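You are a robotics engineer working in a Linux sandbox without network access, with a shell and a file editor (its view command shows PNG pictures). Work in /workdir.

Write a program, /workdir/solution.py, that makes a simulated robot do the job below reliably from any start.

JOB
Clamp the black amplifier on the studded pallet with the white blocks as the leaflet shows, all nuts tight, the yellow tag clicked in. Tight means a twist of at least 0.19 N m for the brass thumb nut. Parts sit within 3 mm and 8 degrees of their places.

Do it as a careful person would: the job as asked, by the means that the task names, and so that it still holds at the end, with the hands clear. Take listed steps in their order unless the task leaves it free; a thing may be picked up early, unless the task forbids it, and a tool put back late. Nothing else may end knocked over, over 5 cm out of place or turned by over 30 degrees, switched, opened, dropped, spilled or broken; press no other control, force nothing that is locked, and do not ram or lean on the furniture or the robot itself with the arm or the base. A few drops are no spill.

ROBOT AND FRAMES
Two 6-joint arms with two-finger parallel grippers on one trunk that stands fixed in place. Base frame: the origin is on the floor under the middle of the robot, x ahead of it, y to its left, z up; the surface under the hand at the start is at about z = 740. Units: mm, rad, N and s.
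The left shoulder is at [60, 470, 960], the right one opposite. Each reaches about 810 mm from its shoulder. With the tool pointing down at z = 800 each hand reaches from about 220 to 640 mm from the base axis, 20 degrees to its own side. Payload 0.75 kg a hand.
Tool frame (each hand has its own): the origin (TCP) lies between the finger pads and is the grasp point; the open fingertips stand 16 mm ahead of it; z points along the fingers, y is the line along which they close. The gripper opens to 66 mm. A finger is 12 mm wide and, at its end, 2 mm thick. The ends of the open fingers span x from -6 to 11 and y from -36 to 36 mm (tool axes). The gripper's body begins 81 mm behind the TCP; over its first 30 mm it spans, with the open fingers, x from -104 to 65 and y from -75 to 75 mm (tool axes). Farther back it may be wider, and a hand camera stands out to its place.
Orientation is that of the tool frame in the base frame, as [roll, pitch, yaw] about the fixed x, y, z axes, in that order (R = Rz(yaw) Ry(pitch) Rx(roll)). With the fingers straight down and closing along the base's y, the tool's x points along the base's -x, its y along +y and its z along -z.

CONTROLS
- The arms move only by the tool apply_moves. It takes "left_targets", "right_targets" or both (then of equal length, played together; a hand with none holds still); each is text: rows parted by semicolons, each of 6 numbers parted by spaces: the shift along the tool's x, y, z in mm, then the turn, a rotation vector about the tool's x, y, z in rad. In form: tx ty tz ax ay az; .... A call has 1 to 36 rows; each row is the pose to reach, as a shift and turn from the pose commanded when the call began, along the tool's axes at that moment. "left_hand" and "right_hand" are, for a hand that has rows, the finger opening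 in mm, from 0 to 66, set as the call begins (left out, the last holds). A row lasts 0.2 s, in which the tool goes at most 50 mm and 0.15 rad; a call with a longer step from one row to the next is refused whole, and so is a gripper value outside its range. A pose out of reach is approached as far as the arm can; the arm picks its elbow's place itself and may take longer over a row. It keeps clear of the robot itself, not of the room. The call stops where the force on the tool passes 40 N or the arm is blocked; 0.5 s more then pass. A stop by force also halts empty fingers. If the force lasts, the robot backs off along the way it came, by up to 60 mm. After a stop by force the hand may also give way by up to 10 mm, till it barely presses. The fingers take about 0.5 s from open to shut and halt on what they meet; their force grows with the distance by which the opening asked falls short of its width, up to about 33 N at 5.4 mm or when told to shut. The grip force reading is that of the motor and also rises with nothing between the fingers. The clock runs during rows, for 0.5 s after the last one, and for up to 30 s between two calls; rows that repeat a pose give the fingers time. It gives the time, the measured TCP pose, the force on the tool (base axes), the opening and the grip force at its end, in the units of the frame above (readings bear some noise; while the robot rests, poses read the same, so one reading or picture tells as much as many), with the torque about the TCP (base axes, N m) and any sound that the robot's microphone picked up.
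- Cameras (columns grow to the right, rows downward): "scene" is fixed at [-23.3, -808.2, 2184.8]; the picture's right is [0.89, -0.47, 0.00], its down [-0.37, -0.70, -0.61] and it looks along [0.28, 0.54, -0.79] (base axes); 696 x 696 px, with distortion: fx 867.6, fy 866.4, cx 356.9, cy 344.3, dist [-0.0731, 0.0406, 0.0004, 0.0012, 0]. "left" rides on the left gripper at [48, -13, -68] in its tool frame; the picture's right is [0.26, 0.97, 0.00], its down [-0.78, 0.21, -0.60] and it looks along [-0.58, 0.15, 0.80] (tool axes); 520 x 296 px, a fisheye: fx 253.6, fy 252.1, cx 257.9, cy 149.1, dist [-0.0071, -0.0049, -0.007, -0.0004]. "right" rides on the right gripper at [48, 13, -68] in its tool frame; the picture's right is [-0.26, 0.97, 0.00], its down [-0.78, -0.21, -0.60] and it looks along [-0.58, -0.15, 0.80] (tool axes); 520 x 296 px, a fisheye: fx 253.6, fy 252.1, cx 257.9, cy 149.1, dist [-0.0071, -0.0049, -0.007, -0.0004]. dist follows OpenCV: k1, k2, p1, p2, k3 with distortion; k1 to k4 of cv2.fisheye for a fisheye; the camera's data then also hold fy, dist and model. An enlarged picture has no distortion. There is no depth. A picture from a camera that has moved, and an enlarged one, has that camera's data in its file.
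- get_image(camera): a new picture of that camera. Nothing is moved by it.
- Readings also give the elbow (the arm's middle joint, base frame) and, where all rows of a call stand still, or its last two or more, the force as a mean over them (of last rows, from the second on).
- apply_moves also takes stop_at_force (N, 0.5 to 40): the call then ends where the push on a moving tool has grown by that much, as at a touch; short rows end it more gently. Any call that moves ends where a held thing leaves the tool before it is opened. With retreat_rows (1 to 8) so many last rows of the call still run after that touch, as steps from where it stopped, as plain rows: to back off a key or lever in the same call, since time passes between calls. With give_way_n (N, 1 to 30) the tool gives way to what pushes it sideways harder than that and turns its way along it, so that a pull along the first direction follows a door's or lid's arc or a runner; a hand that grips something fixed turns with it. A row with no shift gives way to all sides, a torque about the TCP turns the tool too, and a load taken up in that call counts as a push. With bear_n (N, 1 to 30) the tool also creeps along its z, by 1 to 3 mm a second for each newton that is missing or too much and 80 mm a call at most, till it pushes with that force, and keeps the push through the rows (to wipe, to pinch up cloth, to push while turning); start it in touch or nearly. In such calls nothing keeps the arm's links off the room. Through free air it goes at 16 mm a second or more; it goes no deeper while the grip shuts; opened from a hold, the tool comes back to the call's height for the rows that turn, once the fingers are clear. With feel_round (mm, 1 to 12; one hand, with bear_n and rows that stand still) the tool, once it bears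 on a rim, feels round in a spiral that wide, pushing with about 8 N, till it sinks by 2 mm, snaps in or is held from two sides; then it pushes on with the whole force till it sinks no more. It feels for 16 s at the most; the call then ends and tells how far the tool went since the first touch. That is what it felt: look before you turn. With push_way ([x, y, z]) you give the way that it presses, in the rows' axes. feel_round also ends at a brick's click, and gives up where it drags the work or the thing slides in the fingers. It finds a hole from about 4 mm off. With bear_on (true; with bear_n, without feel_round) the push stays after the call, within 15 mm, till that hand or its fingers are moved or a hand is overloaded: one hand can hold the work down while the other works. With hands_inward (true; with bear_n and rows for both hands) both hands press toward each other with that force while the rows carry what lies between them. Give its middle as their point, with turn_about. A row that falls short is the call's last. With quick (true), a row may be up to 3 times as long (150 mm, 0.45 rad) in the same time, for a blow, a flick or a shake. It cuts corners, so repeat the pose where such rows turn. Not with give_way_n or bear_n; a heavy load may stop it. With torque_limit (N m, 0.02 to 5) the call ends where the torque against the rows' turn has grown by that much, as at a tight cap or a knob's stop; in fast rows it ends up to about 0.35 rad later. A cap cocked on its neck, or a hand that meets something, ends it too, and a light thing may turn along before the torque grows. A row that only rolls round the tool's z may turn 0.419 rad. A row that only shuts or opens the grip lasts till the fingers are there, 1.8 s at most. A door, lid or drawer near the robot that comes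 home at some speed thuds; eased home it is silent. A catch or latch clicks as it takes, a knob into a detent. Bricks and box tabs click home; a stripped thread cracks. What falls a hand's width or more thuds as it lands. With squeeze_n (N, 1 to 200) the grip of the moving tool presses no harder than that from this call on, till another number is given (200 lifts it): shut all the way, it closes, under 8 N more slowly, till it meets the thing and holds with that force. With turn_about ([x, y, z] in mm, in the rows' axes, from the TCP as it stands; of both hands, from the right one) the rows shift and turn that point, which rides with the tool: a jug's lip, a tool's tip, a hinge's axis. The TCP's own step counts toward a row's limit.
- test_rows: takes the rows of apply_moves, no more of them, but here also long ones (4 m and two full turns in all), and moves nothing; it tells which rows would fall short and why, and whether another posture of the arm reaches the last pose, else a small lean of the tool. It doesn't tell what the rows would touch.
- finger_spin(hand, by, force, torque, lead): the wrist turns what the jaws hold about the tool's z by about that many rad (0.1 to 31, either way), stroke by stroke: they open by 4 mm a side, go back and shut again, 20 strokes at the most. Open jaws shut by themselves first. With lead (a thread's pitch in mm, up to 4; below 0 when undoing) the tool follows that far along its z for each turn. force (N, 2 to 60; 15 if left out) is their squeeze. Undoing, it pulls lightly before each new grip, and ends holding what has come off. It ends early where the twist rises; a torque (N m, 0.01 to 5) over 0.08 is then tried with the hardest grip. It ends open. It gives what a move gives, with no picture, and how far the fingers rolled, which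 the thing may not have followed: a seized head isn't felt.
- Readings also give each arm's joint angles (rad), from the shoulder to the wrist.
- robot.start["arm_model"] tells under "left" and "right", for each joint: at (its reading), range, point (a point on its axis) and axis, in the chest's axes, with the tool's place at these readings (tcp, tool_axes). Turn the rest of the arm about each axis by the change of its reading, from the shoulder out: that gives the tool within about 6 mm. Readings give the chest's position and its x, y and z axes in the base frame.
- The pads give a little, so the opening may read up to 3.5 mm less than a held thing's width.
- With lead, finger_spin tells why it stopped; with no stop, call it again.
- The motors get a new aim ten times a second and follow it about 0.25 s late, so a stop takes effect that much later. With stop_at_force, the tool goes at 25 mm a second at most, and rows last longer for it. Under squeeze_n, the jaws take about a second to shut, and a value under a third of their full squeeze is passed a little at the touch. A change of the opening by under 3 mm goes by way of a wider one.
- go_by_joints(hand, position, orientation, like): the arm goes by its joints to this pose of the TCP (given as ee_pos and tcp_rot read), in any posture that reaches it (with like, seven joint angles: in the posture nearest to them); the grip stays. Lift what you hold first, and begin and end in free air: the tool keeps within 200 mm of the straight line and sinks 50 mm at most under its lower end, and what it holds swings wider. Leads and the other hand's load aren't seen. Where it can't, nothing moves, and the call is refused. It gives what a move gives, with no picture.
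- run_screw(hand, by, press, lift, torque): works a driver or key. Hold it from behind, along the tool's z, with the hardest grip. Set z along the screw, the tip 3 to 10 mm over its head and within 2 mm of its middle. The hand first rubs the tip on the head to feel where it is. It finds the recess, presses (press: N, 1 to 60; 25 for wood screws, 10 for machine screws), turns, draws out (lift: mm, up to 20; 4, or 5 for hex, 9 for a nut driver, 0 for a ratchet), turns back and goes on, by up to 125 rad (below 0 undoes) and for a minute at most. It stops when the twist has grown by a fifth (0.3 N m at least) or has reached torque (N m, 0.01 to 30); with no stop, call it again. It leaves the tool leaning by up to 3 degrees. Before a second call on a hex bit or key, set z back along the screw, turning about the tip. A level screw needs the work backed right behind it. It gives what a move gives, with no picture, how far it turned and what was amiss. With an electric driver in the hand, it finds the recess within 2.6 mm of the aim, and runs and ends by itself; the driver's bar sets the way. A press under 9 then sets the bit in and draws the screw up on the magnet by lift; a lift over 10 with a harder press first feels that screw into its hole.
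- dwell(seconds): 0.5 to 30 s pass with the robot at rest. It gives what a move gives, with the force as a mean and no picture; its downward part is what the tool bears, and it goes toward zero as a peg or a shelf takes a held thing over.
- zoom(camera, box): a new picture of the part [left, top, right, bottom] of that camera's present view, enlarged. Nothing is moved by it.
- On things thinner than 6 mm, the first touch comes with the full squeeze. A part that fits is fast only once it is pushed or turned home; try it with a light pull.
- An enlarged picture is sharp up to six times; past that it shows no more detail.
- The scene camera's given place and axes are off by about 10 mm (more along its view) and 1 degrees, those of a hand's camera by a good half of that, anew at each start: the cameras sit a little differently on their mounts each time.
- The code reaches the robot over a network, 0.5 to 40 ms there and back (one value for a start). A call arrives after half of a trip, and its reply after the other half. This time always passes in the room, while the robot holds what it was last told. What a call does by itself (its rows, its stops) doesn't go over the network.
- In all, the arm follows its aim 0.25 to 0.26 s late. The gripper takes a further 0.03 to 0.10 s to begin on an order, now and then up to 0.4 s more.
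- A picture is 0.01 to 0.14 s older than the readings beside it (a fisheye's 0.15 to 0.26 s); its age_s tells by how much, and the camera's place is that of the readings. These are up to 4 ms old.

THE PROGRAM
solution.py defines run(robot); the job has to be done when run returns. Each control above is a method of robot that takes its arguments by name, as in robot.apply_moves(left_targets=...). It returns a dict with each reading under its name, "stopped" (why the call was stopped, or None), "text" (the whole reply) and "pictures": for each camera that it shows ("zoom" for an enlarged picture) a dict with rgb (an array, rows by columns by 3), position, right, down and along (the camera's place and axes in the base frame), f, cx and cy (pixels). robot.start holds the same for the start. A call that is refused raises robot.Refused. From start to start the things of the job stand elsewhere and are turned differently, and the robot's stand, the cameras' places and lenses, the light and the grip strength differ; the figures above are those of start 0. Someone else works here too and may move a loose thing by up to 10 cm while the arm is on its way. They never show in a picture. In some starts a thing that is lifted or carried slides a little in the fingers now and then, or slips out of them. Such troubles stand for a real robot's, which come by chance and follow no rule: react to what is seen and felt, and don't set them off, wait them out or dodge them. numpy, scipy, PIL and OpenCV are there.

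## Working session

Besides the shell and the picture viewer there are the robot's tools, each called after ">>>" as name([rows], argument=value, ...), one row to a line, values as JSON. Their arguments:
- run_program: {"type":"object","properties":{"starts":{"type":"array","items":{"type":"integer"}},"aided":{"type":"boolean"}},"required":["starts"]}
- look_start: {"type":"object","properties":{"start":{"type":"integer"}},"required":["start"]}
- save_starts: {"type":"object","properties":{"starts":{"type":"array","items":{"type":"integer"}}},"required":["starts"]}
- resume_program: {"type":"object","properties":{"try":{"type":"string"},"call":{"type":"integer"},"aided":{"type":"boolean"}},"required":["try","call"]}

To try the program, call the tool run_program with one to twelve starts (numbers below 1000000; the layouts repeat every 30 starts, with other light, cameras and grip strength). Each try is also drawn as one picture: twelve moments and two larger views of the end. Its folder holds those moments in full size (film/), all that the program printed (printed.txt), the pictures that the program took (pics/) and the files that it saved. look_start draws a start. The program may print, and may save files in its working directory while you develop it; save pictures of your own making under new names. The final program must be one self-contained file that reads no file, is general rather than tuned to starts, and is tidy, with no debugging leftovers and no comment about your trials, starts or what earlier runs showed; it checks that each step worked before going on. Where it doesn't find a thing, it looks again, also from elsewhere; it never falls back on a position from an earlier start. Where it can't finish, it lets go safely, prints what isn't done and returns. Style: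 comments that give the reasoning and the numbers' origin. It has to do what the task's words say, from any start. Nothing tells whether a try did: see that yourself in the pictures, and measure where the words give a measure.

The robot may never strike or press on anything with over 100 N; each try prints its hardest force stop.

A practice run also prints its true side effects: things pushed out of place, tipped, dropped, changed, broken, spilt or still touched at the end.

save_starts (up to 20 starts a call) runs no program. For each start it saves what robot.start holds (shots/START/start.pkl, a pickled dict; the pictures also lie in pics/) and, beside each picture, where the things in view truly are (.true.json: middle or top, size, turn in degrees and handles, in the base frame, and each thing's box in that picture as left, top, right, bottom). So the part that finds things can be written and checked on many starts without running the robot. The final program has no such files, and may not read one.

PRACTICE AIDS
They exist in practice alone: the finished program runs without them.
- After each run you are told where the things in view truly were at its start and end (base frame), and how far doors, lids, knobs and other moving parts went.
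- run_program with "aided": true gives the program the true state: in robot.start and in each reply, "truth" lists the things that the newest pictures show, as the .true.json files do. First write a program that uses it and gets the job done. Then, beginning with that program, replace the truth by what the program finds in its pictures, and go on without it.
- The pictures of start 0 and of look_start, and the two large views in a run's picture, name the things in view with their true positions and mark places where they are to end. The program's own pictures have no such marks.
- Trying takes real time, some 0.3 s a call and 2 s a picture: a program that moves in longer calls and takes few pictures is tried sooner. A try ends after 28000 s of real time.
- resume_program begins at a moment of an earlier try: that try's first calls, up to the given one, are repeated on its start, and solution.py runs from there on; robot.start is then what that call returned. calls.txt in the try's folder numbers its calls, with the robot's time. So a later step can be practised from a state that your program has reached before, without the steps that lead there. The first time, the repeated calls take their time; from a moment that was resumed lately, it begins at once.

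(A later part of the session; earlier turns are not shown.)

```bash
cd /workdir; cat src/40_parts.py src/50_room.py src/55_route.py
```

```text
# ---------------------------------------------------------------------------
# The kinds of parts: how each may be held, and where it belongs.
# ---------------------------------------------------------------------------

GREEN, WHITE, BLACK, BLUE, GOLD, GREY = range(1, 7)     # the classes of a pixel's colour
ACROSS_X, ACROSS_Y = rot_z(np.pi / 2), np.eye(3)
TURNS = np.array([flat(0, 0, 0, a) for a in np.arange(24) * np.pi / 12])


def stances(shape, is_round):
    """The poses in which a shape lies still on a level ground, the upright one first:
    on those faces of its hull that have its centre of mass well above them."""
    ring = [(np.cos(a), np.sin(a)) for a in np.arange(0.5, 24) * np.pi / 12]
    corners = np.array([corner for box in shape.boxes for corner in itertools.product(*box.T)]
                       + [(x + r * c, y + r * s, z) for x, y, r, *ends in shape.cylinders for c, s in ring for z in ends])
    inside = np.random.default_rng(0).uniform(corners.min(0), corners.max(0), (20000, 3))
    centre = inside[shape.distance(inside) < 0].mean(0)
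    faces = np.unique(ConvexHull(corners).equations.round(3) + 0.0, axis=0)
    found = [np.eye(4)]
    for *down, offset in faces:
        foot = centre - (centre @ down + offset) * np.array(down)
        if (faces[:, :3] @ foot + faces[:, 3]).max() < 0.05 and not any(
                abs(T[2, 2] + down[2]) < 0.1 if is_round else T[2, :3] @ down < -0.99 for T in found):
            R = Rotation.align_vectors([-UP], [down])[0].as_matrix()
            found.append(pose((0, 0, -offset) - (R @ centre) * (1, 1, 0), R))
    return found


# A way to hold a part: the closing axis, the width there, the middle of the faces that are
# held, how far past that the fingertips go along the part's x, y and z, what the planner is
# charged for a second-best hold, and by how many degrees the jaws are set askew.
Hold = collections.namedtuple("Hold", "way width middle depth toll skew", defaults=(0, 0))


def or_askew(hold):
    """A part that no square grasp reaches is taken askew, if only to bring it to a better place."""
    return [hold] + [hold._replace(toll=1.5 + abs(skew) / 20, skew=skew) for skew in (-28, -14, 14, 28)]


class Kind:
    """Each hold gives grasps (tool poses in the part's frame) all round its closing axis.

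    entry is how far above its seat the part first meets the pin, stud or wall that
    guides it, places are its seats in the pallet's frame, and view is the angle from
    its z (degrees) under which the hand's camera measures it best.
    """

    def __init__(self, name, shape, colour, holds, entry=0.0, places=(), view=35, is_round=False):
        self.name, self.shape, self.colour = name, shape, colour
        self.entry, self.places, self.is_round = entry, places, is_round
        self.spins = TURNS if is_round else TURNS[:1]       # turns that make no difference
        rows = []
        for hold, pitch, flip in itertools.product(holds, np.arange(48) * np.pi / 24, (0, np.pi)):
            R = rot_z(hold.skew * DEG) @ hold.way @ rot_y(pitch) @ rot_z(flip)
            grasp = pose(hold.middle + hold.depth * R[:, 2], R) @ pose((-PAD, 0, -FINGER_TIP))
            # Held askew by the edges of the 10 mm pads, the part is wider by this much.
            slant = (hold.width + 10 * np.sin(abs(hold.skew) * DEG)) / np.cos(hold.skew * DEG) - hold.width
            hand = moved_balls(grasp, hand_balls(round(hold.width + slant + 10)))
            if (shape.distance(hand[:, :3]) - hand[:, 3]).min() > 1:
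                rows.append((grasp, hold.width, slant, hold.toll))
        self.grasps, self.widths, self.slants, self.tolls = map(np.array, zip(*rows))
        # The camera looks at the fingertips from 35 degrees beside the tool's z.
        self.blindness = (np.arccos(self.grasps[:, 2, :3] @ rot_y(-35 * DEG) @ -UP) / DEG - view) ** 2 / 2000
        self.stances = stances(shape, is_round)
        self.points = shape.samples[::1 + len(shape.samples) // 150, :3]
        self.middle = (self.points.min(0) + self.points.max(0)) / 2
        self.radius = norm(self.points - self.middle, axis=1).max()


# The holds with a toll of 1 are for parts that have fallen over.
REST = Kind("blue rest", rest_shape(), BLUE,
            [*or_askew(Hold(ACROSS_X, 32, (0, 0, 6.3), (0, 4, 3.5))), Hold(ACROSS_X, 32, (0, 0, 5), (0, 2, 2), 1),
             *(Hold(ACROSS_Y, 8, (0, y, 14), (2, 0, 2), 0.3) for y in (32, -32))],      # by a cheek
            PIN_TOP, [flat(68, 0, 0), flat(-68, 0, 0, np.pi)])
AMPLIFIER = Kind("amplifier", amplifier_shape(), BLACK, [Hold(ACROSS_Y, 54, (0, 0, 15), (4, 0, 7))],
                 10.0, [flat(0, 0, REST_SEAT)], view=20)
BLOCK = Kind("white block", block_shape(), WHITE,
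             [Hold(ACROSS_X, 42, (0, -7.8, 9.5), (0, 2, 4.5)), *or_askew(Hold(ACROSS_Y, 26, (0, 0, 13.5), (4, 0, 1.5))),
              Hold(ACROSS_X, 42, (0, -4, 9), (0, 2, 2), 1)],
             STUD_TOP, [flat(x, y, 0, np.pi * (y > 0)) @ flat(0, -BLOCK_HOLE, 0) for x, y in STUDS])
# A nut slides onto its stud's plain end till it meets the thread, 7 mm above the block.
NUT = Kind("thumb nut", nut_shape(), GOLD,
           [Hold(ACROSS_Y, 24.5, (0, 0, 24), (2.5, 0, 4)), Hold(ACROSS_Y, 12, (0, 0, 9), (2, 0, 2), 1)],
           7.5, [flat(x, y, STUD_TOP - 7.5) for x, y in STUDS], view=45, is_round=True)
TAG = Kind("yellow tag", tag_shape(), GOLD,
           [Hold(ACROSS_Y, 26, (0, 0, 11.5), (2.5, 0, 2.5)), Hold(ACROSS_Y, 26, (0, 0, 7.5), (2.5, 0, 2), 1)],
           RING_TOP, [flat(*RING, 0)], is_round=True)
STUD = Kind("stud", stud_shape(), GREY, [Hold(ACROSS_Y, 6, (0, 0, 25), (2, 0, 4))], is_round=True)
STEPS = [REST, AMPLIFIER, BLOCK, NUT, TAG]              # in the leaflet's order


class Part:
    """A loose part has a pose of its own; a fitted one has a place on the pallet."""

    def __init__(self, kind, T, place=None):
        self.kind, self.T, self.place = kind, T, place
        self.done = kind not in (NUT, TAG)                  # these two have to be made fast as well
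        self.seated = False                                 # a nut that has been run down to its block

    def middle(self):
        return apply(self.T, self.kind.middle)


# ---------------------------------------------------------------------------
# What is where, and which moves keep clear of it.
# ---------------------------------------------------------------------------

# The board that the robot stands behind (its edge was found with test_rows).
BODY = Shape([[(-400, -900, 0), (198, 900, 838)]])


def link_balls(arm, T):
    """The upper arm and the forearm, with the motor near its end, for the tool at T."""
    q = inverse(arm.shoulder, T)
    elbow = arm.shoulder + UPPER_ARM * (rot_z(q[0]) @ rot_y(q[1] + BEND))[:, 2]
    wrist = T[:3, 3] - HAND * T[:3, 2]
    return np.r_[np.c_[np.linspace(arm.shoulder, elbow, 10), np.full(10, 45)],
                 np.c_[np.linspace(elbow, wrist, 13), [45] * 4 + [32] * 5 + [48] * 3 + [40]]]


class Room:
    """The table, the pallet, the parts and the furniture, as far as they are known."""

    def __init__(self, arms):
        self.arms, self.parts = arms, []
        self.table, self.pallet, self.pallet_lost = TABLE, None, False
        self.front = self.right = self.left = None          # the table's edges
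        self.shelf = self.leaflet = None                    # each a shape and its pose
        self.lost_at = None                                 # where a part was last seen

    def set_table(self, front, right, left):
        self.front, self.right, self.left = front, right, left
        # A shelf's post stands against the table's right edge, 230 mm behind its front;
        # the shelf's boards lie well above and well below the table's top.
        self.shelf = (Shape([[(228, -40, -700), (272, 0, 1200)], [(228, -900, 235), (1000, 0, 1200)]]),
                      flat(front, right, self.table))

    def set_leaflet(self, foot):
        """foot lies in the middle of its front edge; it is 420 mm wide and leans back by 35 degrees."""
        self.leaflet = Shape([[(0, -210, -150), (200, 210, 320)]]), foot @ pose(rotation=rot_y(35 * DEG))

    def furniture(self):
        return [thing for thing in ((BODY, np.eye(4)), self.shelf, self.leaflet) if thing]

    def set_pallet(self, T):
        self.pallet, self.pallet_lost = flat(*T[:2, 3], self.table + PLATE, yaw_of(T)), False
        for part in self.parts:
            if part.place is not None:
                part.T = self.pallet @ part.place

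    def on_table(self, point):
        shape, T = self.leaflet
        return (point[0] > self.front and self.right < point[1] < self.left
                and shape.distance(apply(inv(T), point + 30 * UP)) > 0)

    def ground(self, point):
        """The height at which a loose thing lies at this place."""
        x, y, _ = apply(inv(self.pallet), point)
        if self.fitted(AMPLIFIER) and AMPLIFIER.shape.distance((x, y, AMP_TOP - 5)) < 0:
            return self.table + PLATE + REST_SEAT + AMP_TOP
        return self.table + PLATE * (PALLET.distance((x, y, -5)) < 0)

    def laid(self, kind, T, on_ground=True):
        """T, made to lie level in the nearest of the kind's stances, unless it is perched on something."""
        if kind.is_round and abs(T[2, 2]) < 0.9:
            T = T @ flat(0, 0, 0, np.arctan2(T[2, 1], T[2, 0]))
        stance = max(kind.stances, key=lambda stance: stance[2, :3] @ T[2, :3])
        level, ground = T @ inv(stance), self.ground(apply(T, kind.middle))
        if tilt_of(level) > 6 * DEG or level[2, 3] > ground + 7:
            return T
        return flat(*level[:2, 3], ground if on_ground else level[2, 3], yaw_of(level)) @ stance

    def add(self, part):
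        if part:
            self.parts.append(part)

    def drop(self, part):
        self.parts = [other for other in self.parts if other is not part]

    def lose(self, part):
        self.drop(part)
        self.lost_at = part.middle()

    def missing(self):
        """The kinds of which too few are known."""
        known = [part.kind for part in self.parts + [arm.load for arm in self.arms if arm.load]]
        return [kind for kind in STEPS if known.count(kind) < len(kind.places)]

    def free_places(self, kind):
        return [place for place in kind.places
                if all(norm(place[:2, 3] - part.place[:2, 3]) > 10 for part in self.fitted(kind))]

    def loose(self, kind=None):
        return [part for part in self.parts if part.place is None and kind in (None, part.kind)]

    def fitted(self, kind=None):
        return [part for part in self.parts if part.place is not None and kind in (None, part.kind)]

    def things(self, without=None):
        return [(PALLET, self.pallet)] + [(part.kind.shape, part.T) for part in self.parts if part is not without]

    def gap(self, some, without=None, extra=()):
        """The least room that the balls leave, less the margin that each kind of obstacle needs."""
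        points, radii = some[:, :3], some[:, 3]
        height = points[:, 2] - radii - self.table
        gaps = [height.min() + 1]
        gaps += [(shape.distance(apply(inv(T), points)) - radii).min() - 10 for shape, T in self.furniture()]
        low = height < 100                                  # nothing on the table is taller
        for shape, T in self.things(without) + list(extra):
            near = low & (norm(points - T[:3, 3], axis=1) - radii < shape.extent + 20)
            if near.any():
                gaps.append((shape.distance(apply(inv(T), points[near])) - radii[near]).min())
        return min(gaps)

    def arm_gap(self, arm, T, hand, without=None, extra=()):
        """The same for an arm, given its hand's balls. The robot keeps the hand off its
        body by the pose that it reads, so that pose has to be clear too."""
        read = moved_balls(forward(arm.shoulder, arm.joints(T)), hand)
        return min(self.gap(np.r_[moved_balls(T, hand), link_balls(arm, T)], without, extra),
                   (BODY.distance(read[:, :3]) - read[:, 3]).min() - 4)

    def roomy_opening(self, arm, T, width, part, at, need):
        """The widest opening at which the hand can come to T round the part, lying at at, and go again."""
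        for spare in (16, 10):
            opening = min(round(width + spare), OPEN)
            if all(self.arm_gap(arm, U, hand_balls(opening), part, [(part.kind.shape, at)]) > need
                   for U in (T, backed(T, 10), backed(T, 25), backed(T, 50), lifted(T, 15), lifted(T, 40))):
                return opening
        return None

    def free_spots(self, part, keep_free=()):
        """Level places where the part may wait, with room for the fingers round it."""
        radius = part.kind.radius
        grid = itertools.product(np.arange(self.front + radius + 15, 640, 30),
                                 np.arange(self.right + radius + 15, self.left - radius - 15, 30))
        spots = np.array([(x, y, self.table) for x, y in grid])
        spots = spots[PALLET.distance(apply(inv(self.pallet), spots)) > radius + 12]
        if radius < 45 and not keep_free:
            spots = np.r_[spots, apply(self.pallet, [(x, y, 0) for x in (-108, 108) for y in (-90, -45, 0, 45, 90)]
                                       + [(x, y, 0) for x in (-60, 0, 60) for y in (-85, 85)])]
        posts = [(Shape(cylinders=PALLET.cylinders), self.pallet)]
        for shape, T in posts + self.things(part)[1:] + self.furniture() + list(keep_free):
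            spots = spots[shape.distance(apply(inv(T), spots + 5 * UP)) > radius + 12]
        return spots


# ---------------------------------------------------------------------------
# Planning. Many parts lie where only a leaning hand gets at them, or beyond
# the arm that can fit them; those are put down on the way and taken anew.
# ---------------------------------------------------------------------------

Move = collections.namedtuple("Move", "part arm grasp width slant openings target is_last cost")
REGRASP = 1.5           # putting a part down on the way counts as much as this strain


def strains(room, kind, poses):
    """The strain by arm, pose of the part, spin and grasp."""
    spun = poses[:, None] @ kind.spins
    table = np.full((len(room.arms), *spun.shape[:2], len(kind.grasps)), np.inf, np.float32)
    rise = np.einsum("isj,gjk->isgk", spun[..., 2, :], kind.grasps)    # of the tool's axes, and its height
    # The jaws close level, unless the part is perched, and the hand comes from above.
    askew = abs(rise[..., 1])
    i, s, g = np.nonzero((askew < 0.2 + askew.min((1, 2), keepdims=True).clip(0, 0.4)) & (rise[..., 2] < -0.55))
    hand, floors = np.r_[hand_balls(30)[:12], GRIPPER], (poses[:, 2, :3] @ kind.points.T).min(1) + poses[:, 2, 3]
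    is_high = (rise[i, s, g, :3] @ hand[:, :3].T - hand[:, 3]).min(1, initial=99) + rise[i, s, g, 3] > floors[i]
    i, s, g = i[is_high], s[is_high], g[is_high]
    for a, arm in enumerate(room.arms):
        table[a, i, s, g] = arm.strain(spun[i, s] @ kind.grasps[g])
    return table


def cheapest_chain(room, parts, goals, waits, need, barred):
    """The first move of the least awkward way from one of the parts to one of the goals.

    Costs come from the reach alone; clearance is checked only along the cheapest
    way, and a grasp that fails is struck out.
    """
    kind = parts[0].kind
    poses = np.array([part.T for part in parts] + list(goals) + list(waits))
    first, ends = len(parts), len(parts) + len(goals)
    table, openings = strains(room, kind, poses), {}
    # Fitting needs a steady hand, a good view and a square grasp.
    table[:, first:ends] = 3 * table[:, first:ends] + np.where(kind.slants > 0, np.inf, kind.blindness)
    table += kind.tolls / 2                                 # it counts at both ends of a move
    for a, i, s, g in np.argwhere(np.isfinite(table[:, :first])):
        table[a, i, s, g] += 2 * REGRASP * barred(room.arms[a], parts[i], kind.spins[s] @ kind.grasps[g])
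    # A part that waits on the pallet may be in the way there, and is seen less well.
    pause = np.array([REGRASP * (1.5 if room.ground(T[:3, 3]) > room.table else 1) for T in waits])
    used = np.nonzero(np.isfinite(table).any((0, 1, 2)))[0]
    cost = table.min(2)[..., used]
    for _ in range(400 if len(used) else 0):
        to_go = np.full(len(poses), np.inf, np.float32)
        to_go[first:ends] = 0
        for _ in range(4 if len(waits) else 0):
            held = (cost + to_go[:, None]).min(1)
            to_go[ends:] = (cost[:, ends:] + held[:, None]).min((0, 2)) + pause
        held = (cost + to_go[:, None]).min(1)
        total = cost[:, :first] + held[:, None]
        if not np.isfinite(total.min()):
            break
        a, i, g = np.unravel_index(total.argmin(), total.shape)
        part, chain = parts[i], []
        while True:
            j = (cost[a, :, g] + to_go).argmin()
            chain += [(a, n, table[a, n, :, used[g]].argmin(), used[g]) for n in (i, j)]
            if j < ends:
                break
            i, (a, g) = j, np.unravel_index((cost[:, j] + held).argmin(), held.shape)
        for a, i, s, g in chain:
            if (a, i, s, g) not in openings:
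                openings[a, i, s, g] = room.roomy_opening(room.arms[a], poses[i] @ kind.spins[s] @ kind.grasps[g],
                                                          kind.widths[g] + kind.slants[g], part, poses[i], need)
            if openings[a, i, s, g] is None:
                table[a, i, s, g] = np.inf
                cost[a, i] = table[a, i].min(0)[used]
        if all(openings[link] for link in chain):
            (a, _, take, g), (_, j, put, _) = chain[:2]
            return Move(part, room.arms[a], kind.spins[take] @ kind.grasps[g], kind.widths[g], kind.slants[g],
                        [openings[link] for link in chain[:2]], poses[j] @ kind.spins[put] @ inv(kind.spins[take]),
                        j < ends, total.min())
    return None


def lying_at(kind, stances, spots):
    """Poses of a part at the spots, in the stances and at every twelfth of a turn."""
    return [shifted(turn @ stance, spot) for stance in stances for spot in spots
            for turn in (TURNS[:1] if kind.is_round and abs(stance[2, 2]) > 0.99 else TURNS[::2])]


def plan(room, parts, goals, barred=lambda *_: False):
    """The next move that brings one of the parts (of one kind) towards one of the goals."""
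    kind = parts[0].kind
    stances = kind.stances if any(tilt_of(part.T) > 20 * DEG for part in parts) else kind.stances[:1]
    for need in (2.2, 1.0):
        move = cheapest_chain(room, parts, goals, [], need, barred)
        if move is None or move.cost > REGRASP + 0.3:
            spots = room.free_spots(parts[0] if len(parts) == 1 else Part(kind, None))
            # The spots that both arms reach best, on the pallet and off it, and some for either arm.
            far = np.array([[arm.radius(spot) for spot in spots] for arm in room.arms])
            chosen = [np.argsort(far.max(0))[:8], np.argsort(far.max(0) + 50 * (spots[:, 2] - room.table))[:14],
                      *np.argsort(abs(far - 450) + 0.5 * far[::-1], axis=1)[:, :6]]
            waits = lying_at(kind, stances, spots[np.unique(np.concatenate(chosen))])
            move = cheapest_chain(room, parts, goals, waits, need, barred)
        if move:
            return move
    return None


def raised(arm, T, some, level):
    """T lifted till the balls are above the level, and drawn in if the arm needs that."""
    some = moved_balls(T, some)
    return arm.nearest(lifted(T, max(0, level - (some[:, 2] - some[:, 3]).min())))


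def route(room, arm, goal, opening):
    """Poses that lead up, across and down to the goal. A load is carried as low as
    is safe, in case it slips. Where the straight way is barred, the hand goes by
    way of a place in front of the robot and turns there."""
    some = hand_balls(opening) if arm.load is None else np.r_[
        hand_balls(round(arm.opening)), np.pad(apply(arm.hold, arm.load.kind.points), ((0, 0), (0, 1)))]

    def gap(a, b):
        poses = [arm.tool(q) for q in arm.line(arm.joints(a), arm.joints(b), 15)]
        return min(room.arm_gap(arm, T, some) for T in poses)

    start, options = arm.tool(), []
    hub = (330, 130 * arm.side, room.table)
    turns = [pointing(hub, arm.heading(hub), 0, np.clip(arm.joints(T)[5], -2.8, 2.8)) for T in (start, goal)]
    # A moving tool strays by some 10 mm; at the ends only the room that is there can be asked for.
    first, last = (min(gap(T, T), 12) - 2 for T in (start, goal))
    for via, height in itertools.product(([], turns), (45, 62, 82, 130) if arm.load else (85, 130)):
        poses = [raised(arm, T, some, room.table + height) for T in (start, *via, goal)]
        spare = min(gap(start, poses[0]) - first, gap(poses[-1], goal) - last,
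                    *(gap(a, b) - 12 for a, b in zip(poses, poses[1:])))
        options.append((spare, poses + [goal]))
        if spare >= 0:
            break
    spare, poses = max(options, key=lambda option: option[0])
    log("route", arm.name, spare, len(options), poses)
    if spare < -12:
        raise Trouble(f"the {arm.name} hand has no free way")
    return poses
```

```bash
cd /workdir; cat src/60_finding.py; cat src/20_vision.py
```

```text
# ---------------------------------------------------------------------------
# Finding things by their colour on the green table, then by their edges.
# ---------------------------------------------------------------------------

CELL, CORNER, CELLS = 3.0, np.array([130.0, -600.0]), (260, 400)    # a grid over all that the arms reach
GRID = CORNER + CELL * np.moveaxis(np.indices(CELLS), 0, -1)


def from_above(picture, image, height):
    """An image of the picture's size on the grid, as if all it shows lay at this height."""
    points = apply(inv(picture.pose), np.dstack([GRID, np.full(CELLS, height)]))
    pixels = picture.project(points).astype(np.float32)
    pixels[~picture.shows(pixels) | (points[..., 2] < 0)] = -9
    return cv2.remap(image, pixels, None, cv2.INTER_NEAREST)


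def table_colour(picture):
    """The table's colour for this camera: that of the least red third of the grey and green in front."""
    ahead = (abs(GRID[..., 0] - 450) < 200) & (abs(GRID[..., 1]) < 350)
    found = from_above(picture, picture.rgb, TABLE)[ahead] + 4.0
    found = found[(found[:, 1] > 45) & (abs(found[:, 2] / found[:, 1] - 1) < 0.3)]
    red = found[:, 0] / found[:, 1]
    return np.median(found[red <= np.percentile(red, 10) + 0.06], axis=0)


def colours(picture):
    """Each pixel's class, or 0 where the room isn't seen. Beside the table, white has
    1.36 times as much red for its green, a rest twice the blue, and brass under half."""
    r, g, b = ((cv2.GaussianBlur(picture.rgb.astype(np.float32), (0, 0), 0.7) + 4) / picture.green).transpose(2, 0, 1)
    classes = np.select([(b > 1.4 * g) & (b > 0.35), (b < 0.68 * g) & (r > 1.15 * g), g < 0.45, r < 1.17 * g, g > 1.05],
                        [BLUE, GOLD, BLACK, GREEN, WHITE], GREY)
    return classes.astype(np.uint8) * picture.open


def best_matches(image, inside, around, yaws, allowed):
    """For each yaw the best (score, x, y, yaw) of a box on the grid: the image is to be
    high in the box inside and low in the rest of the box around (x0, x1, y0, y1)."""
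    reach = int(norm(np.abs(around).reshape(2, 2).max(1)) / CELL)
    offsets = CELL * (np.moveaxis(np.indices((2 * reach + 1,) * 2), 0, -1) - reach)
    found = []
    for yaw in yaws:
        x, y = np.moveaxis(offsets @ rot_z(yaw)[:2, :2], -1, 0)
        core, whole = ((x > x0) & (x < x1) & (y > y0) & (y < y1) for x0, x1, y0, y1 in (inside, around))
        rim = whole & ~core
        score = cv2.filter2D(image, -1, core / core.sum() - rim / rim.sum(), borderType=cv2.BORDER_CONSTANT)
        best = np.where(allowed, score, -9).argmax()
        found.append((score.flat[best], *GRID.reshape(-1, 2)[best], yaw))
    return sorted(found, reverse=True)


def find_pallet(picture, screens=()):
    """The pallet's fit, or None: a white square on green, then the quarter turn that suits its marks."""
    classes = from_above(picture, colours(picture), TABLE + PLATE)
    image = (classes == WHITE) - 1.0 * (classes == GREEN)
    allowed = (abs(GRID[..., 0] - 450) < 220) & (abs(GRID[..., 1]) < 300)
    _, x, y, yaw = best_matches(image, (-135, 135) * 2, (-170, 170) * 2, np.arange(0, 90, 5) * DEG, allowed)[0]
    expected = inv(picture.pose) @ flat(x, y, TABLE + PLATE, yaw)
    for doubt in (spread((12, 12, 20), (3, 3, 4)), spread((8, 8, 10), (2, 2, 2))):
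        fits = [locate(picture, PALLET, expected @ flat(0, 0, 0, turn), doubt, screens)
                for turn in np.arange(4) * np.pi / 2]
        best = max(fits, key=lambda fit: fit.share)
        expected = best.T
    return best if best.good and best.matched > 80 else None


def map_furniture(room, pictures):
    """The table's edges and the leaflet's foot, from where the pictures show green."""
    maps = np.array([from_above(picture, colours(picture), room.table) for picture in pictures])
    green = (maps == GREEN).sum(0) > 0.4 * (maps > 0).sum(0)
    _, labels, sizes, _ = cv2.connectedComponentsWithStats(green.astype(np.uint8))
    table = labels == 1 + sizes[1:, cv2.CC_STAT_AREA].argmax()
    x, y = GRID[table.sum(1) > 50, 0, 0], GRID[0, table.sum(0) > 50, 1]
    room.set_table(x.min(), y.min(), y.max())
    image = ((maps == WHITE).any(0) & ~green) - 1.0 * green
    image[PALLET.distance(apply(inv(room.pallet), np.dstack([GRID, np.full(CELLS, room.table + 5)]))) < 10] = -1
    allowed = (abs(GRID[..., 0] - 700) < 150) & (abs(GRID[..., 1]) < 300)
    _, x, y, yaw = best_matches(image, (0, 40, -212, 212), (-30, 40, -250, 250), np.arange(-20, 21) * DEG, allowed)[0]
    room.set_leaflet(flat(x, y, room.table, yaw))


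def silhouette(picture, points, T):
    """The convex outline in the picture of points that are given in the frame T."""
    seen = apply(inv(picture.pose) @ T, points)
    seen[:, 2] = np.maximum(seen[:, 2], 5)
    return cv2.convexHull(picture.project(seen).astype(np.float32))


def painted(picture, outline, margin=0):
    mask = cv2.fillConvexPoly(np.zeros_like(picture.open), np.rint(outline).astype(np.int32), 1)
    return cv2.dilate(mask, np.ones((2 * margin + 1,) * 2, np.uint8)) > 0


def middle_of(outline):
    m = cv2.moments(outline)
    return np.array([m["m10"], m["m01"]]) / max(m["m00"], 1e-6)


def at_height(picture, pixels, height):
    rays = picture.rays(pixels) @ picture.pose[:3, :3].T
    return picture.pose[:3, 3] + rays * ((height - picture.pose[2, 3]) / np.minimum(rays[..., 2:], -0.05))


def colour_mask(room, picture, classes, kind, margin):
    """Where the picture has the kind's colour and no known thing is the reason."""
    def cover(points, T):
        return painted(picture, silhouette(picture, points, T), margin)

    mask = classes == kind.colour
    if kind in (BLOCK, AMPLIFIER):
        pallet = cover(PALLET.samples[:, :3], room.pallet)
        plate, mask = mask & pallet, mask & ~pallet
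        if kind is BLOCK and kind in room.missing() and plate.sum() > 300:
            # A block has 6 % more blue for its red than the pallet, in the shade too.
            r, _, b = (cv2.GaussianBlur(picture.rgb.astype(np.float32), (0, 0), 1) + 4).transpose(2, 0, 1)
            mask |= (pallet & np.isin(classes, (WHITE, GREY)) & (b / r > 1.04 * np.median((b / r)[plate]))
                     & ~cover(1.3 * TAG.points * (1, 1, 0.3), room.pallet @ TAG.places[0]))        # not the ring
    for part in room.parts:
        # Most things have some black and white on them, and the amplifier a brown patch.
        if part.kind is AMPLIFIER and part.place is not None and kind in room.missing():
            mask &= ~cover(LABEL, part.T)
        elif kind.colour in (WHITE, BLACK, part.kind.colour) or part.kind is AMPLIFIER:
            mask &= ~cover(part.kind.points, part.T)
    return cv2.morphologyEx(mask.astype(np.uint8), cv2.MORPH_OPEN, np.ones((margin // 3 + 1,) * 2, np.uint8))


def strange_patches(room, picture):
    """(kind, outline, place) of each whole patch on the table that no known thing explains."""
    classes, found = colours(picture), []
    margin = int(1 + 3 * picture.focal[0] / (picture.pose[2, 3] - room.table))      # about 3 mm, in pixels
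    blind = cv2.dilate(1 - picture.open, np.ones((5, 5), np.uint8), borderValue=1) > 0
    for kind in (AMPLIFIER, REST, NUT, BLOCK):
        _, labels, sizes, _ = cv2.connectedComponentsWithStats(colour_mask(room, picture, classes, kind, margin))
        for label in np.nonzero(sizes[1:, cv2.CC_STAT_AREA] > 25)[0] + 1:
            patch = labels == label
            outline = cv2.convexHull(np.argwhere(patch)[:, ::-1].astype(np.float32))
            ground = at_height(picture, outline[:, 0], room.table + 10)
            size = cv2.contourArea(ground[:, :2].astype(np.float32)) / kind.radius ** 2
            is_label = (kind is BLOCK and not room.fitted(AMPLIFIER)
                        and (classes[painted(picture, outline, margin) & ~patch] == BLACK).mean() > 0.25)
            if 0.7 < size < 7 and room.on_table(ground.mean(0)) and not blind[patch].any() and not is_label:
                # For its green, the tag has at most 0.3 of the table's blue, and brass at least 0.4.
                _, g, b = ((picture.rgb[patch] + 4.0) / picture.green).T
                found.append((TAG if kind is NUT and np.percentile(b / g, 25) < 0.35 else kind, outline, ground.mean(0)))
    return found


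def fit_in_room(picture, shape, T, covariance, hidden_by=()):
    """locate() with poses in the base frame."""
    back = inv(picture.pose)
    fit = locate(picture, shape, back @ T, covariance, [(other, back @ place) for other, place in hidden_by])
    log("fit", [k.name for k in STEPS if k.shape is shape], fit.T, fit.matched, fit.visible, back @ T)
    fit.T = picture.pose @ fit.T
    return fit


def lying_doubt(T, mm, degrees):
    """Covariance for a part that lies level, but may be off sideways and turned by so much."""
    return carried(pose(rotation=T[:3, :3].T), spread((mm, mm, 1.5), (0.5, 0.5, degrees)))


def identify(room, picture, kind, outline):
    """The part that a patch shows, or None: the poses whose outlines suit best are tried by their edges."""
    def overlap(T):
        own = silhouette(picture, kind.points, T)
        common = cv2.intersectConvexConvex(own, outline)[0]
        return common / (cv2.contourArea(outline) + cv2.contourArea(own) - common)

    def fitted(T, doubt):
        return fit_in_room(picture, kind.shape, T, doubt, room.things())

    for place in room.free_places(kind):                    # it may have fallen into its place
        if overlap(room.pallet @ place) > 0.4:
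            fit = fitted(room.pallet @ place, spread((1, 1, 2), (1, 1, 3)))
            if fit.sure and sits(kind, room.pallet @ place, fit.T):
                return Part(kind, room.pallet @ place, place)
    for height in (60, 25, 12):                             # on the amplifier, the pallet or the table
        seen = at_height(picture, middle_of(outline), room.table + height)
        if room.ground(seen) > seen[2] - 16:
            break
    guesses = []
    for stance in kind.stances:
        poses = [shifted(turn @ stance, (*seen[:2], room.ground(seen)))
                 for turn in (TURNS[:1] if kind.is_round and abs(stance[2, 2]) > 0.99 else TURNS)]
        for _ in range(2):
            poses = [shifted(T, seen - at_height(picture, middle_of(silhouette(picture, kind.points, T)), seen[2]))
                     for T in poses]
        guesses += sorted(poses, key=overlap)[-5:]
    guesses = [T for T in sorted(guesses, key=overlap)[-14:] if overlap(T) > 0.45]
    fits = sorted((fitted(T, lying_doubt(T, 2, 6)) for T in guesses), key=lambda fit: fit.merit)
    if fits and not fits[-1].sure and kind in room.missing():           # it may lean on something
        leaning = [fitted(fit.T, spread(4, 12)) for fit in fits[-5:]]
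        fits = sorted(fits + [fit for fit in leaning if fit.sure], key=lambda fit: fit.merit)
    return Part(kind, room.laid(kind, fits[-1].T)) if fits and fits[-1].good else None


def sits(kind, seat, T):
    """Whether a part that is seen at T is on its seat, as far as a picture can tell."""
    off = inv(seat) @ T
    return (norm(off[:2, 3]) < 3 and off[2, 3] < 3 and tilt_of(off) < 8 * DEG
            and (kind.is_round or abs(yaw_of(off)) < 8 * DEG))


def forget_missing(room, picture):
    """Strike out the loose parts whose places are in plain view and lack their colour."""
    classes, eye = colours(picture), picture.pose[:3, 3]
    for part in room.loose():
        outline = silhouette(picture, part.kind.points, part.T)
        if (picture.shows(outline).all() and norm(part.middle() - eye) < 600
                and not any(shape.hides(apply(inv(T), [part.middle()]), apply(inv(T), eye))[0]
                            for shape, T in room.things(part))
                and np.isin(classes[painted(picture, outline)],
                            (part.kind.colour, GREY if part.kind is BLOCK else -1)).mean() < 0.12):
            log("forget", part.kind.name, part.T)
            room.lose(part)
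# ---------------------------------------------------------------------------
# Pictures, and fitting a shape's edges to them.
# ---------------------------------------------------------------------------

def sample(image, pixels):
    """Bilinear values of an image at an n x m array of pixels."""
    return cv2.remap(image, pixels.astype(np.float32), None, cv2.INTER_LINEAR,
                     borderMode=cv2.BORDER_REPLICATE)


class Picture:
    """A picture with its lens model. Points are in the camera's frame."""

    def __init__(self, data, green=None):
        self.rgb, self.green = np.asarray(data["rgb"]), green           # green: the table's colour
        self.size = np.array(self.rgb.shape[1::-1])
        self.focal = np.array([data["f"], data.get("fy", data["f"])])
        self.centre = np.array([data["cx"], data["cy"]])
        self.lens = data.get("model")
        self.dist = np.array(data.get("dist", ()), float)
        axes = np.array([data["right"], data["down"], data["along"]]).T
        self.pose = pose(data["position"], Rotation.from_matrix(axes).as_matrix())
        # Square roots of the colours: shadows then count less and noise is even.
        r, g, b = np.sqrt(self.rgb.astype(np.float32)).transpose(2, 0, 1)
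        self.channels = cv2.GaussianBlur(np.dstack([(r + g + b) / 3, (r + g) / 2 - b]), (0, 0), 0.6)
        # Where the picture shows the room; a fisheye has black corners.
        self.open = np.ones(self.rgb.shape[:2], np.uint8)
        if self.lens == "fisheye":
            rays = self.rays(np.dstack(np.meshgrid(*map(np.arange, self.size))))
            self.open[rays[..., 2] < np.cos(1.0)] = 0
        self._gradients = {}

    def _bend(self, angle):
        return angle * (1 + sum(k * angle ** (2 * i + 2) for i, k in enumerate(self.dist)))

    def _distort(self, xy):
        k1, k2, p1, p2, k3 = self.dist
        x, y = xy[..., 0], xy[..., 1]
        r2 = np.minimum(x * x + y * y, 1)
        scale = 1 + r2 * (k1 + r2 * (k2 + r2 * k3))
        return np.stack([x * scale + 2 * p1 * x * y + p2 * (r2 + 2 * x * x),
                         y * scale + 2 * p2 * x * y + p1 * (r2 + 2 * y * y)], -1)

    def project(self, points):
        if self.lens == "fisheye":
            radius = norm(points[..., :2], axis=-1) + 1e-9
            angle = np.arctan2(radius, points[..., 2])
            bent = self._bend(np.minimum(angle, 1.3)) + np.maximum(angle - 1.3, 0)
            xy = points[..., :2] * (bent / radius)[..., None]
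        else:
            xy = points[..., :2] / np.maximum(points[..., 2:], 1e-3)
            if self.lens:
                xy = self._distort(xy)
        return xy * self.focal + self.centre

    def rays(self, pixels):
        seen = (np.asarray(pixels, float) - self.centre) / self.focal
        if self.lens == "fisheye":
            radius = norm(seen, axis=-1) + 1e-9
            angle = radius.copy()
            for _ in range(4):
                angle += radius - self._bend(np.minimum(angle, 1.3))
            return np.concatenate([seen * (np.sin(angle) / radius)[..., None], np.cos(angle)[..., None]], -1)
        xy = seen.copy()
        for _ in range(4 if self.lens else 0):
            xy += seen - self._distort(xy)
        rays = np.concatenate([xy, np.ones_like(xy[..., :1])], -1)
        return rays / norm(rays, axis=-1)[..., None]

    def shows(self, pixels, margin=3):
        inside = ((pixels > margin) & (pixels < self.size - 1 - margin)).all(-1)
        index = np.clip(np.rint(pixels), 0, self.size - 1).astype(int)
        return inside & (self.open[index[..., 1], index[..., 0]] > 0)

    def gradients(self, blur):
        """Both channels' slopes along x and y, scaled to the height of a step."""
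        if blur not in self._gradients:
            image = cv2.GaussianBlur(self.channels, (0, 0), blur)
            dy, dx = np.gradient(image, axis=(0, 1))
            self._gradients[blur] = np.dstack([dx, dy]) * np.float32(2.5 * np.hypot(blur, 0.9))
        return self._gradients[blur]


class Fit:
    """A shape's pose in the camera's frame, its covariance, and how well it matches."""

    def __init__(self, T, covariance, matched, visible):
        self.T, self.covariance, self.matched, self.visible = T, covariance, matched, visible
        self.share = matched / max(visible, 1)
        self.merit = matched - 1.5 * (visible - matched)    # for choosing between stances
        # Mostly over 0.8 of the edges match where the thing is, and under 0.5 elsewhere.
        self.good, self.sure = (self.share > limit and matched > 25 for limit in (0.62, 0.78))


def edge_pixels(picture, shape, T, screens):
    """The shape's visible edge points: pixel, normal, slope by a step of T, channel, sign.

    screens are (shape, pose in the camera's frame) of things that may hide it.
    """
    rows = shape.edges(inv(T)[:3, 3])
    points = apply(T, rows[:, :3])
    pixel = picture.project(points)
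    keep = picture.shows(pixel) & (points[:, 2] > 10)
    for other, place in screens:
        back = inv(place)
        keep[keep] = ~other.hides(apply(back, points[keep]), back[:3, 3], grow=1.5)
    rows, points, pixel = rows[keep], points[keep], pixel[keep]
    by_shift = np.stack([picture.project(points + 0.01 * T[:3, i]) - pixel for i in range(3)], -1) / 0.01
    slope = np.concatenate([by_shift, np.cross(rows[:, None, :3], by_shift)], -1)
    tangent = np.einsum("nij,nj->ni", by_shift, rows[:, 3:6])
    normal = tangent[:, ::-1] * (1, -1) / (norm(tangent, axis=1)[:, None] + 1e-9)
    normal *= np.sign(np.einsum("ni,nij,nj->n", normal, by_shift, rows[:, 6:9]))[:, None]
    return pixel, normal, slope, rows[:, 9].astype(int), rows[:, 10]


def signed(values, channel, sign):
    """From both channels' slopes (n x m x 2) the one that tells; sign 0 takes any."""
    own = np.where(channel[:, None] == LIGHT, values[..., 0], values[..., 1]) * sign[:, None]
    return np.where(sign[:, None] == 0, np.hypot(values[..., 0], 1.5 * values[..., 1]), own)


def search(picture, shape, T, covariance, screens=()):
    """Roughly the pose, within the covariance, at which most edges lie on edges.

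    Random steps are scored on a blurred picture; the best of them give the
    spread and the blur of the next round.
    """
    random = np.random.default_rng(0)
    for _ in range(7):
        pixel, normal, slope, channel, sign = edge_pixels(picture, shape, T, screens)
        if len(pixel) < 12:
            break
        use = slice(None, None, 1 + len(pixel) // 160)
        pixel, normal, slope, channel, sign = pixel[use], normal[use], slope[use], channel[use], sign[use]
        reach = np.sqrt(np.einsum("ni,nij,jk,nlk,nl->n", normal, slope, covariance, slope, normal,
                                  optimize=True).mean())
        if reach < 1.2:
            break
        steps = random.multivariate_normal(np.zeros(6), covariance, 900, method="eigh")
        steps[0] = 0
        found = sample(picture.gradients(1 if reach < 4 else 2 if reach < 8 else 4),
                       pixel[:, None] + (slope @ steps.T).transpose(0, 2, 1))
        across = found[..., :2] * normal[:, None, :1] + found[..., 2:] * normal[:, None, 1:]
        strength = np.maximum(signed(across, channel, sign), 0)
        best = steps[np.argsort(-(strength / (strength + 1.5)).sum(0))[:20]]
        middle = best[:4].mean(0)
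        covariance = 0.7 * (best - middle).T @ (best - middle) / len(best) + 0.05 * covariance
        T = T @ motion(middle)
    return T


def refine(picture, shape, T, expected, covariance, screens=(), radii=(6, 4, 3, 2)):
    """Least squares on the distances to the nearest fitting edges, with a prior."""
    prior = inv(covariance)
    information, matched, visible = prior, 0, 0
    for radius in radii:
        pixel, normal, slope, channel, sign = edge_pixels(picture, shape, T, screens)
        visible = len(pixel)
        if visible < 12:
            return Fit(T, covariance, 0, visible)
        offsets = np.arange(-radius - 1, radius + 1.1, 0.5)
        profile = sample(picture.channels, pixel[:, None] + offsets[:, None] * normal[:, None])
        rise = signed(profile[:, 2:] - profile[:, :-2], channel, sign)
        before, here, after = rise[:, :-2], rise[:, 1:-1], rise[:, 2:]
        peak = (here >= before) & (here > after) & (here > 0.12)         # the grain stays below this
        place = offsets[2:-2] + 0.25 * (before - after) / np.minimum(before - 2 * here + after, -1e-6)
        # A weak ripple beside a strong edge comes from the camera's sharpening.
        merit = np.where(peak & (here > 0.25 * here.max(1, keepdims=True)), here / (np.abs(here) + 0.4), 0)
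        along = np.einsum("ni,nij->nj", normal, slope)
        off_prior, step, rows = step_of(inv(expected) @ T), np.zeros(6), np.arange(visible)
        for scale in (0.5 * radius, 0.35 * radius, 0.25 * radius):
            miss = place - (along @ step)[:, None]
            weight = merit / (1 + (miss / scale) ** 2) ** 2
            best = weight.argmax(1)
            # Neighbouring points err together, so each is trusted to 1 px only.
            weight = weight[rows, best]
            information = prior + (along.T * weight) @ along
            step = np.linalg.solve(information, along.T @ (weight * place[rows, best]) - prior @ off_prior)
        # An edge matches within a pixel, or within the 0.4 mm to which the shapes are known.
        matched = int(((abs(miss[rows, best]) < np.maximum(1, 0.4 * norm(along[:, :3], axis=1))) & (weight > 0)).sum())
        T = T @ motion(step)
    return Fit(T, inv(information), matched, visible)


def locate(picture, shape, expected, covariance, screens=()):
    """Fit the shape near where it is expected; the covariance is in its own frame."""
    fit = refine(picture, shape, search(picture, shape, expected, covariance, screens),
                 expected, covariance, screens)
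    other = refine(picture, shape, expected, expected, covariance, screens)
    return fit if fit.share > other.share else other
```

```bash
cd /workdir/dev; time timeout 550 python sim.py 2>&1 | tail -35
```

```text
0 2s  rL0/0 rL0/0 aL8/8 bR15/15 bR0/0> bL0/0 bR0/0> bL0/0 bR22/22> bL8/8 nR8/8 nR22/22 nR30/30 nL30/30 tL8/8
1 8s  D[-30, -10] rL0/0 rL15/15 aL0/0 bR0/0 bR8/8 bR8/8 bR22/22>p bL8/8 nR0/0 nR0/0 nR22/22 nR22/22 tL22/22 D[19, 6]
2 4s  rL0/0 rL15/15 aL0/0 bR0/0 bR8/8 bR0/0 bR15/15>p bL0/0 nR0/0 nR0/0 nR15/15 nR22/22 tL15/15
3 4s  rL0/0 rL0/0>p rR0/0 aL22/22 bR0/0 bR0/0 bR8/8 bR15/15> bR8/8 nR0/0 nR0/0 nR8/8 nR0/0 tR15/15
4 3s  rL0/0>p rR0/0 rL0/0>p rR0/0 aL0/0> aR30/30 bR0/0 bR0/0 bR8/8 bR8/8 nR0/0 nR0/0 nR0/0 nR8/8 tL0/0> tR8/8
5 6s  D[-20, 10] rL0/0 rL15/15 aL8/8 bR15/15 bR0/0> bL15/15 bR0/0> bL15/15 bR0/0> bL8/8 nR15/15 nL22/22 nR0/0> nL8/8 nR8/8> nL8/8 tL0/0
6 11s  D[-25, 10] D[-25, 10] rL0/0 rL22/22> rL0/0 aL0/0 bR8/8 bR0/0> bL15/15 bR0/0> bL15/15 bR0/0> bL15/15> bL0/0 nR0/0 nR15/15 nR22/22 nR52/52> nL8/8 tL22/22 D[39, -16]
7 4s  D[-30, 0] D[-30, 0] rL0/0 rL15/15 aL0/0 bR0/0 bR8/8 bR8/8 bR15/15>p bL0/0 nR0/0 nR0/0 nR8/8 nL45/45> nL0/0 tL15/15 D[48, 0]
8 7s  D[-30, 0] rL0/0 rL0/0>p rR0/0 aL0/0 bR0/0 bR8/8 bR8/8 bR15/15>p bL0/0 nR8/8 nR22/22 nR38/38> nL0/0 nL45/45> nR0/0 tL15/15
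9 5s  D[-20, 20] rL0/0 rL15/15> rL15/15 aL0/0 bR22/22 bR0/0> bL0/0 bR0/0> bL0/0 bR22/22> bL8/8 nR15/15 nR0/0> nL8/8 nR30/30 nL52/52> nL8/8 tL22/22
10 7s  D[-25, 30] rL0/0 ~rL22/22> rR0/0 aL0/0 bR8/8 bR0/0> bL15/15 bR0/0> bL15/15 bR15/15> bL15/15> bL0/0 nR0/0 nR22/22 nR22/22 nL38/38> nL8/8 tL0/0 D[17, -21]
11 10s  D[-38, 0] D[-40, 0] D[-40, 0] rL0/0 rL15/15 aL0/0 bR0/0 bR8/8 bR8/8 bR45/45> bR15/15>p bL0/0 nR0/0 nR0/0 nR15/15 nR45/45> nL0/0 tL15/15 D[35, 0] D[35, 0] D[35, 0]
12 7s  rL0/0 ~rL22/22>p rL0/0 aL0/0 bR8/8 bR8/8> bL8/8 bR8/8> bL8/8 bR45/45> bL15/15 nR0/0 nR15/15 nR22/22 nR0/0> nL8/8 tL15/15
13 7s  rL0/0> bR0/0> D[-42, 10] D[-42, 10] D[-40, 10] rL0/0 rL15/15 aL0/0 bR0/0 bR8/8 bR8/8 bR0/0>p bL8/8 nR0/0 nR0/0 nR8/8 nR22/22 tL22/22 D[38, -9] D[38, -9] D[38, -9]
14 3s  D[-35, -20] rL0/0 rL0/0>p rR0/0 aL38/38> aL15/15 bR0/0 bR0/0 bR8/8 bR30/30> bL8/8 nR0/0 nR0/0 nR0/0 nR45/45> nR15/15 tL0/0> tR15/15 D[25, 14]
15 4s  D[-35, -5] D[-30, -10] rL0/0 rL0/0>p rR0/0 aL15/15 bR0/0 bR0/0 bR8/8 bR8/8 nR0/0 nR0/0 nR15/15 nR38/38> nR0/0 tR22/22 D[27, 6] D[27, 6]
16 9s  rL0/0> bR0/0> nR0/0> D[-45, -7] D[-48, -5] D[-45, -10] rL0/0 rL15/15 aL0/0 bR0/0 bR8/8 bR8/8> bR8/8 ~bR15/15>p bL0/0 nR0/0 nR0/0 nR0/0 nR15/15 tL15/15 D[42, 7] D[42, 7] D[42, 7]
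17 3s  D[-22, -15] D[-15, -20] rL0/0 rL0/0>p rR0/0 aL22/22 bR0/0 bR0/0 bR8/8 bR8/8 nR0/0 nR0/0 nR0/0 nR8/8 tL0/0> tR15/15 D[29, 27]
18 8s  rL0/0 ~rL8/8> rL0/0 aL8/8 bR8/8 bR0/0> bL8/8 bR22/22> bL8/8 bR30/30> bL8/8 nR0/0 nR15/15 nR22/22 nR0/0> nL15/15 tL0/0
19 9s  D[-20, -20] rL0/0 rR38/38>p rR0/0 aL15/15 bR0/0 bR0/0 bR22/22> bL8/8 bR8/8>p bR8/8 nR0/0 nR0/0 nR8/8 nR8/8 tR22/22
20 3s  D[-25, -10] rL0/0 rL15/15 aL0/0 bR0/0 bR8/8 bR8/8 bR15/15>p bL0/0 nR0/0 nR0/0 nR8/8 nR22/22 tL15/15
21 6s  rL0/0 rL0/0 aL8/8 bR8/8 bR0/0> bL8/8 bR15/15> bL8/8 bR30/30> bL8/8 nR8/8 nR22/22 nR8/8> nL0/0 nL30/30 tL0/0
22 6s  bL0/0> D[-45, 0] D[-45, 0] D[-45, 0] rL0/0 rL15/15 aL0/0 bL0/0 bR8/8 bR8/8 bR0/0>p bL8/8 nR0/0 nR0/0 nR8/8 nR22/22 tL22/22 D[41, 0] D[41, 0] D[41, 0]
23 5s  D[-22, -20] D[-10, -30] rL8/8 rL8/8> rR15/15 aL22/22 bR0/0 bR0/0 bR15/15 bR15/15> bR8/8 nR0/0 nR0/0 nR15/15 nL38/38 tL0/0> tR0/0 D[26, 40]
24 7s  D[-20, -20] rL0/0 ~rL15/15> rL15/15 aL0/0 bR0/0 bR8/8 bR22/22 bR22/22>p bL0/0 nR0/0 nR0/0 nR8/8 nR15/15 tR38/38> tR0/0
25 7s  D[-15, 10] rL0/0 rL15/15 aL0/0 bR0/0 bR8/8 bR15/15> bR8/8 bR30/30>p bL0/0 nR0/0 nR0/0 nR30/30 nR38/38 tL15/15
26 5s  rL0/0 rL15/15 aL0/0 bR0/0 bR0/0 bR0/0 bR15/15>p bL8/8 nR0/0 nL22/22 nR22/22 nR22/22 tL15/15
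27 6s  rL0/0 rL8/8> rR15/15 aL22/22 bR0/0 bR8/8 bR8/8 bR15/15> bR8/8 nR0/0 nR0/0 nR0/0 nR15/15 tL8/8> tR0/0
28 5s  D[-38, 5] D[-45, 0] rL0/0 rL0/0>p rR0/0 aL0/0 bR0/0 bR8/8 bR8/8 bR22/22>p bL0/0 nR0/0 nR0/0 nR8/8 nR22/22 tL8/8 D[35, -2] D[35, -2]
29 7s  rL0/0 rL0/0 aL0/0 bR0/0> bL8/8 bR8/8> bL8/8 bR15/15> bL8/8 bR15/15> bL8/8 nR8/8 nL15/15 nR0/0> nL8/8 nR0/0> nL8/8 tL15/15
real	3m1.142s
user	2m57.284s
sys	0m3.489s
```

```bash
cd /workdir/dev; cat ed.py; cat sim.py | head -60; cat an2.py
```

```text
def sub(f,a,b):
    f='/workdir/src/'+f; s=open(f).read(); assert s.count(a)==1,(f,a,s.count(a)); open(f,'w').write(s.replace(a,b))
def between(f,a,b,new):
    """replace from the start of a up to (not including) b"""
    f='/workdir/src/'+f; s=open(f).read(); assert s.count(a)==1,(f,a,s.count(a)); i=s.index(a); j=s.index(b,i+1) if b else len(s); open(f,'w').write(s[:i]+new+s[j:])
# offline run of the job's logic with perfect hands
from lay import *
FEET={10:(709,-9,1),11:(727,78,3),12:(652,-3,-1),13:(700,-99,0),16:(703,105,-6),22:(712,-69,6),9:(697,39,1),14:(709,-180,-5)}
class Fake:
    def __init__(s,room): s.room=room; s.out=''
    def pick(s,m):
        s.m=m; s.out+=f" {"~" if m.slant else ""}{m.part.kind.name.split()[-1][0]}{m.arm.name[0].upper()}{180-tilt_of(m.part.T@m.grasp)/DEG:.0f}/{180-tilt_of(m.target@m.grasp)/DEG:.0f}"; return True
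    def fit(s,arm,t,o): s.m.part.T=t; s.m.part.place=inv(s.room.pallet)@t; s.m.part.done=True
    def put_down(s,arm,t,o): s.m.part.T=s.room.laid(s.m.part.kind,t); s.out+='>'+('p' if s.room.ground(t[:3,3])>741 else '')
    def drag(s,shift,yaw): s.room.set_pallet(shifted(s.room.pallet,shift)); s.out+=f" D{shift[:2].round().astype(int).tolist()}"
    def search(s): raise SystemExit
def job(s):
    room=layout(s)
    if s in FEET: room.set_leaflet(flat(*FEET[s][:2],740,FEET[s][2]*DEG))
    if room.leaflet is None:
        x=max(p.T[0,3] for p in room.parts if abs(p.T[1,3]-room.right-390)<230)+60; room.set_leaflet(flat(x,room.right+390,740))
    J=Job.__new__(Job); J.room=room; J.arms=room.arms; J.hands=Fake(room); J.home=room.pallet; J.failed=[]; J.move=None
    return J
def go(J):
    for n in range(40):
        before=list(J.room.parts)
        try:
            if not J.step(): return True
        except Trouble as t:
            J.hands.out+=f" !!{t} {[p.T[:2,3].round().tolist() for p in before if p not in J.room.parts]} pal {J.room.pallet[:2,3].round()}"; J.room.parts=before; J.room.lost_at=None; return False
        except SystemExit: J.hands.out+=' MISSING'; return False
if __name__=='__main__':
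  for s in [int(a) for a in sys.argv[1:]] or range(30):
    J=job(s); t0=time.time(); go(J); print(s,f'{time.time()-t0:.0f}s',J.hands.out,flush=True)
from an import *
import re
def rep(r,frm=0,to=10**9):
    L,d=getlog(r); step=-1; line=''; nl=-1; w=[]
    for l in L:
        k=l[0]
        if k=='look': nl+=1
        if k=='step': step+=1
        if not frm<=step<=to: continue
        if k=='step': line+=f"\n#{step} t={max(l[1],l[2]):.0f} c{l[3]['ncall']} p{nl+1} "
        elif k=='move': line+=f"{l[1].split()[-1]} {l[2][0]} {l[3][:2,3].round().astype(int).tolist()}>{l[5][:2,3].round().astype(int).tolist()} ln{180-tilt_of(l[3]@l[4])/DEG:.0f} {'' if l[6] else 'wait'} "
        elif k=='route' and l[2]<-3: line+=f" route({l[2]:.0f})"
        elif k=='lower': line+=f" {l[2]}={l[3]:.1f}({l[4][0]:.1f},{l[4][1]:.1f})"
        elif k=='fitted': line+=f" FIT{f1(l[2][:3])}{norm(l[2][3:])/DEG:.0f}d {l[3]:.2f}"
        elif k=='stroke':
            if w: line+=f" W{len(w)}:{max(w):.2f}"; w=[]
            line+=f" s{l[1]:.1f}"+(f"!{l[4]:.1f}" if l[6] else '')+(f"w{l[5]}" if l[5]<22 else '')
        elif k=='wrench': w.append(l[1])
        elif k=='forget': line+=f" FORGET {l[1]}"
        elif k=='trouble': line+=f"\n  !! {l[1][:90]}"
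        elif k=='note' and l[1]!='open': line+=" <"+" ".join(str(x) for x in l[1:])+">"
        elif k=='play':
            m=re.search(r'first touch: (\[.*?\])',l[5]['text'])
            if m: line+=' {'+m.group(1)+'}'
            if l[5]['stopped'] and 'bear_n' in l[4] and 'sank' not in l[5]['stopped']: line+='{'+l[5]['stopped'][28:80]+'}'
            if 'heard' in l[5]['text']: line+=' {'+re.search(r'heard.*',l[5]['text']).group(0)+'}'
    print(r,line)
if __name__=='__main__':
    rep(sys.argv[1],*[int(x) for x in sys.argv[2:]])
```

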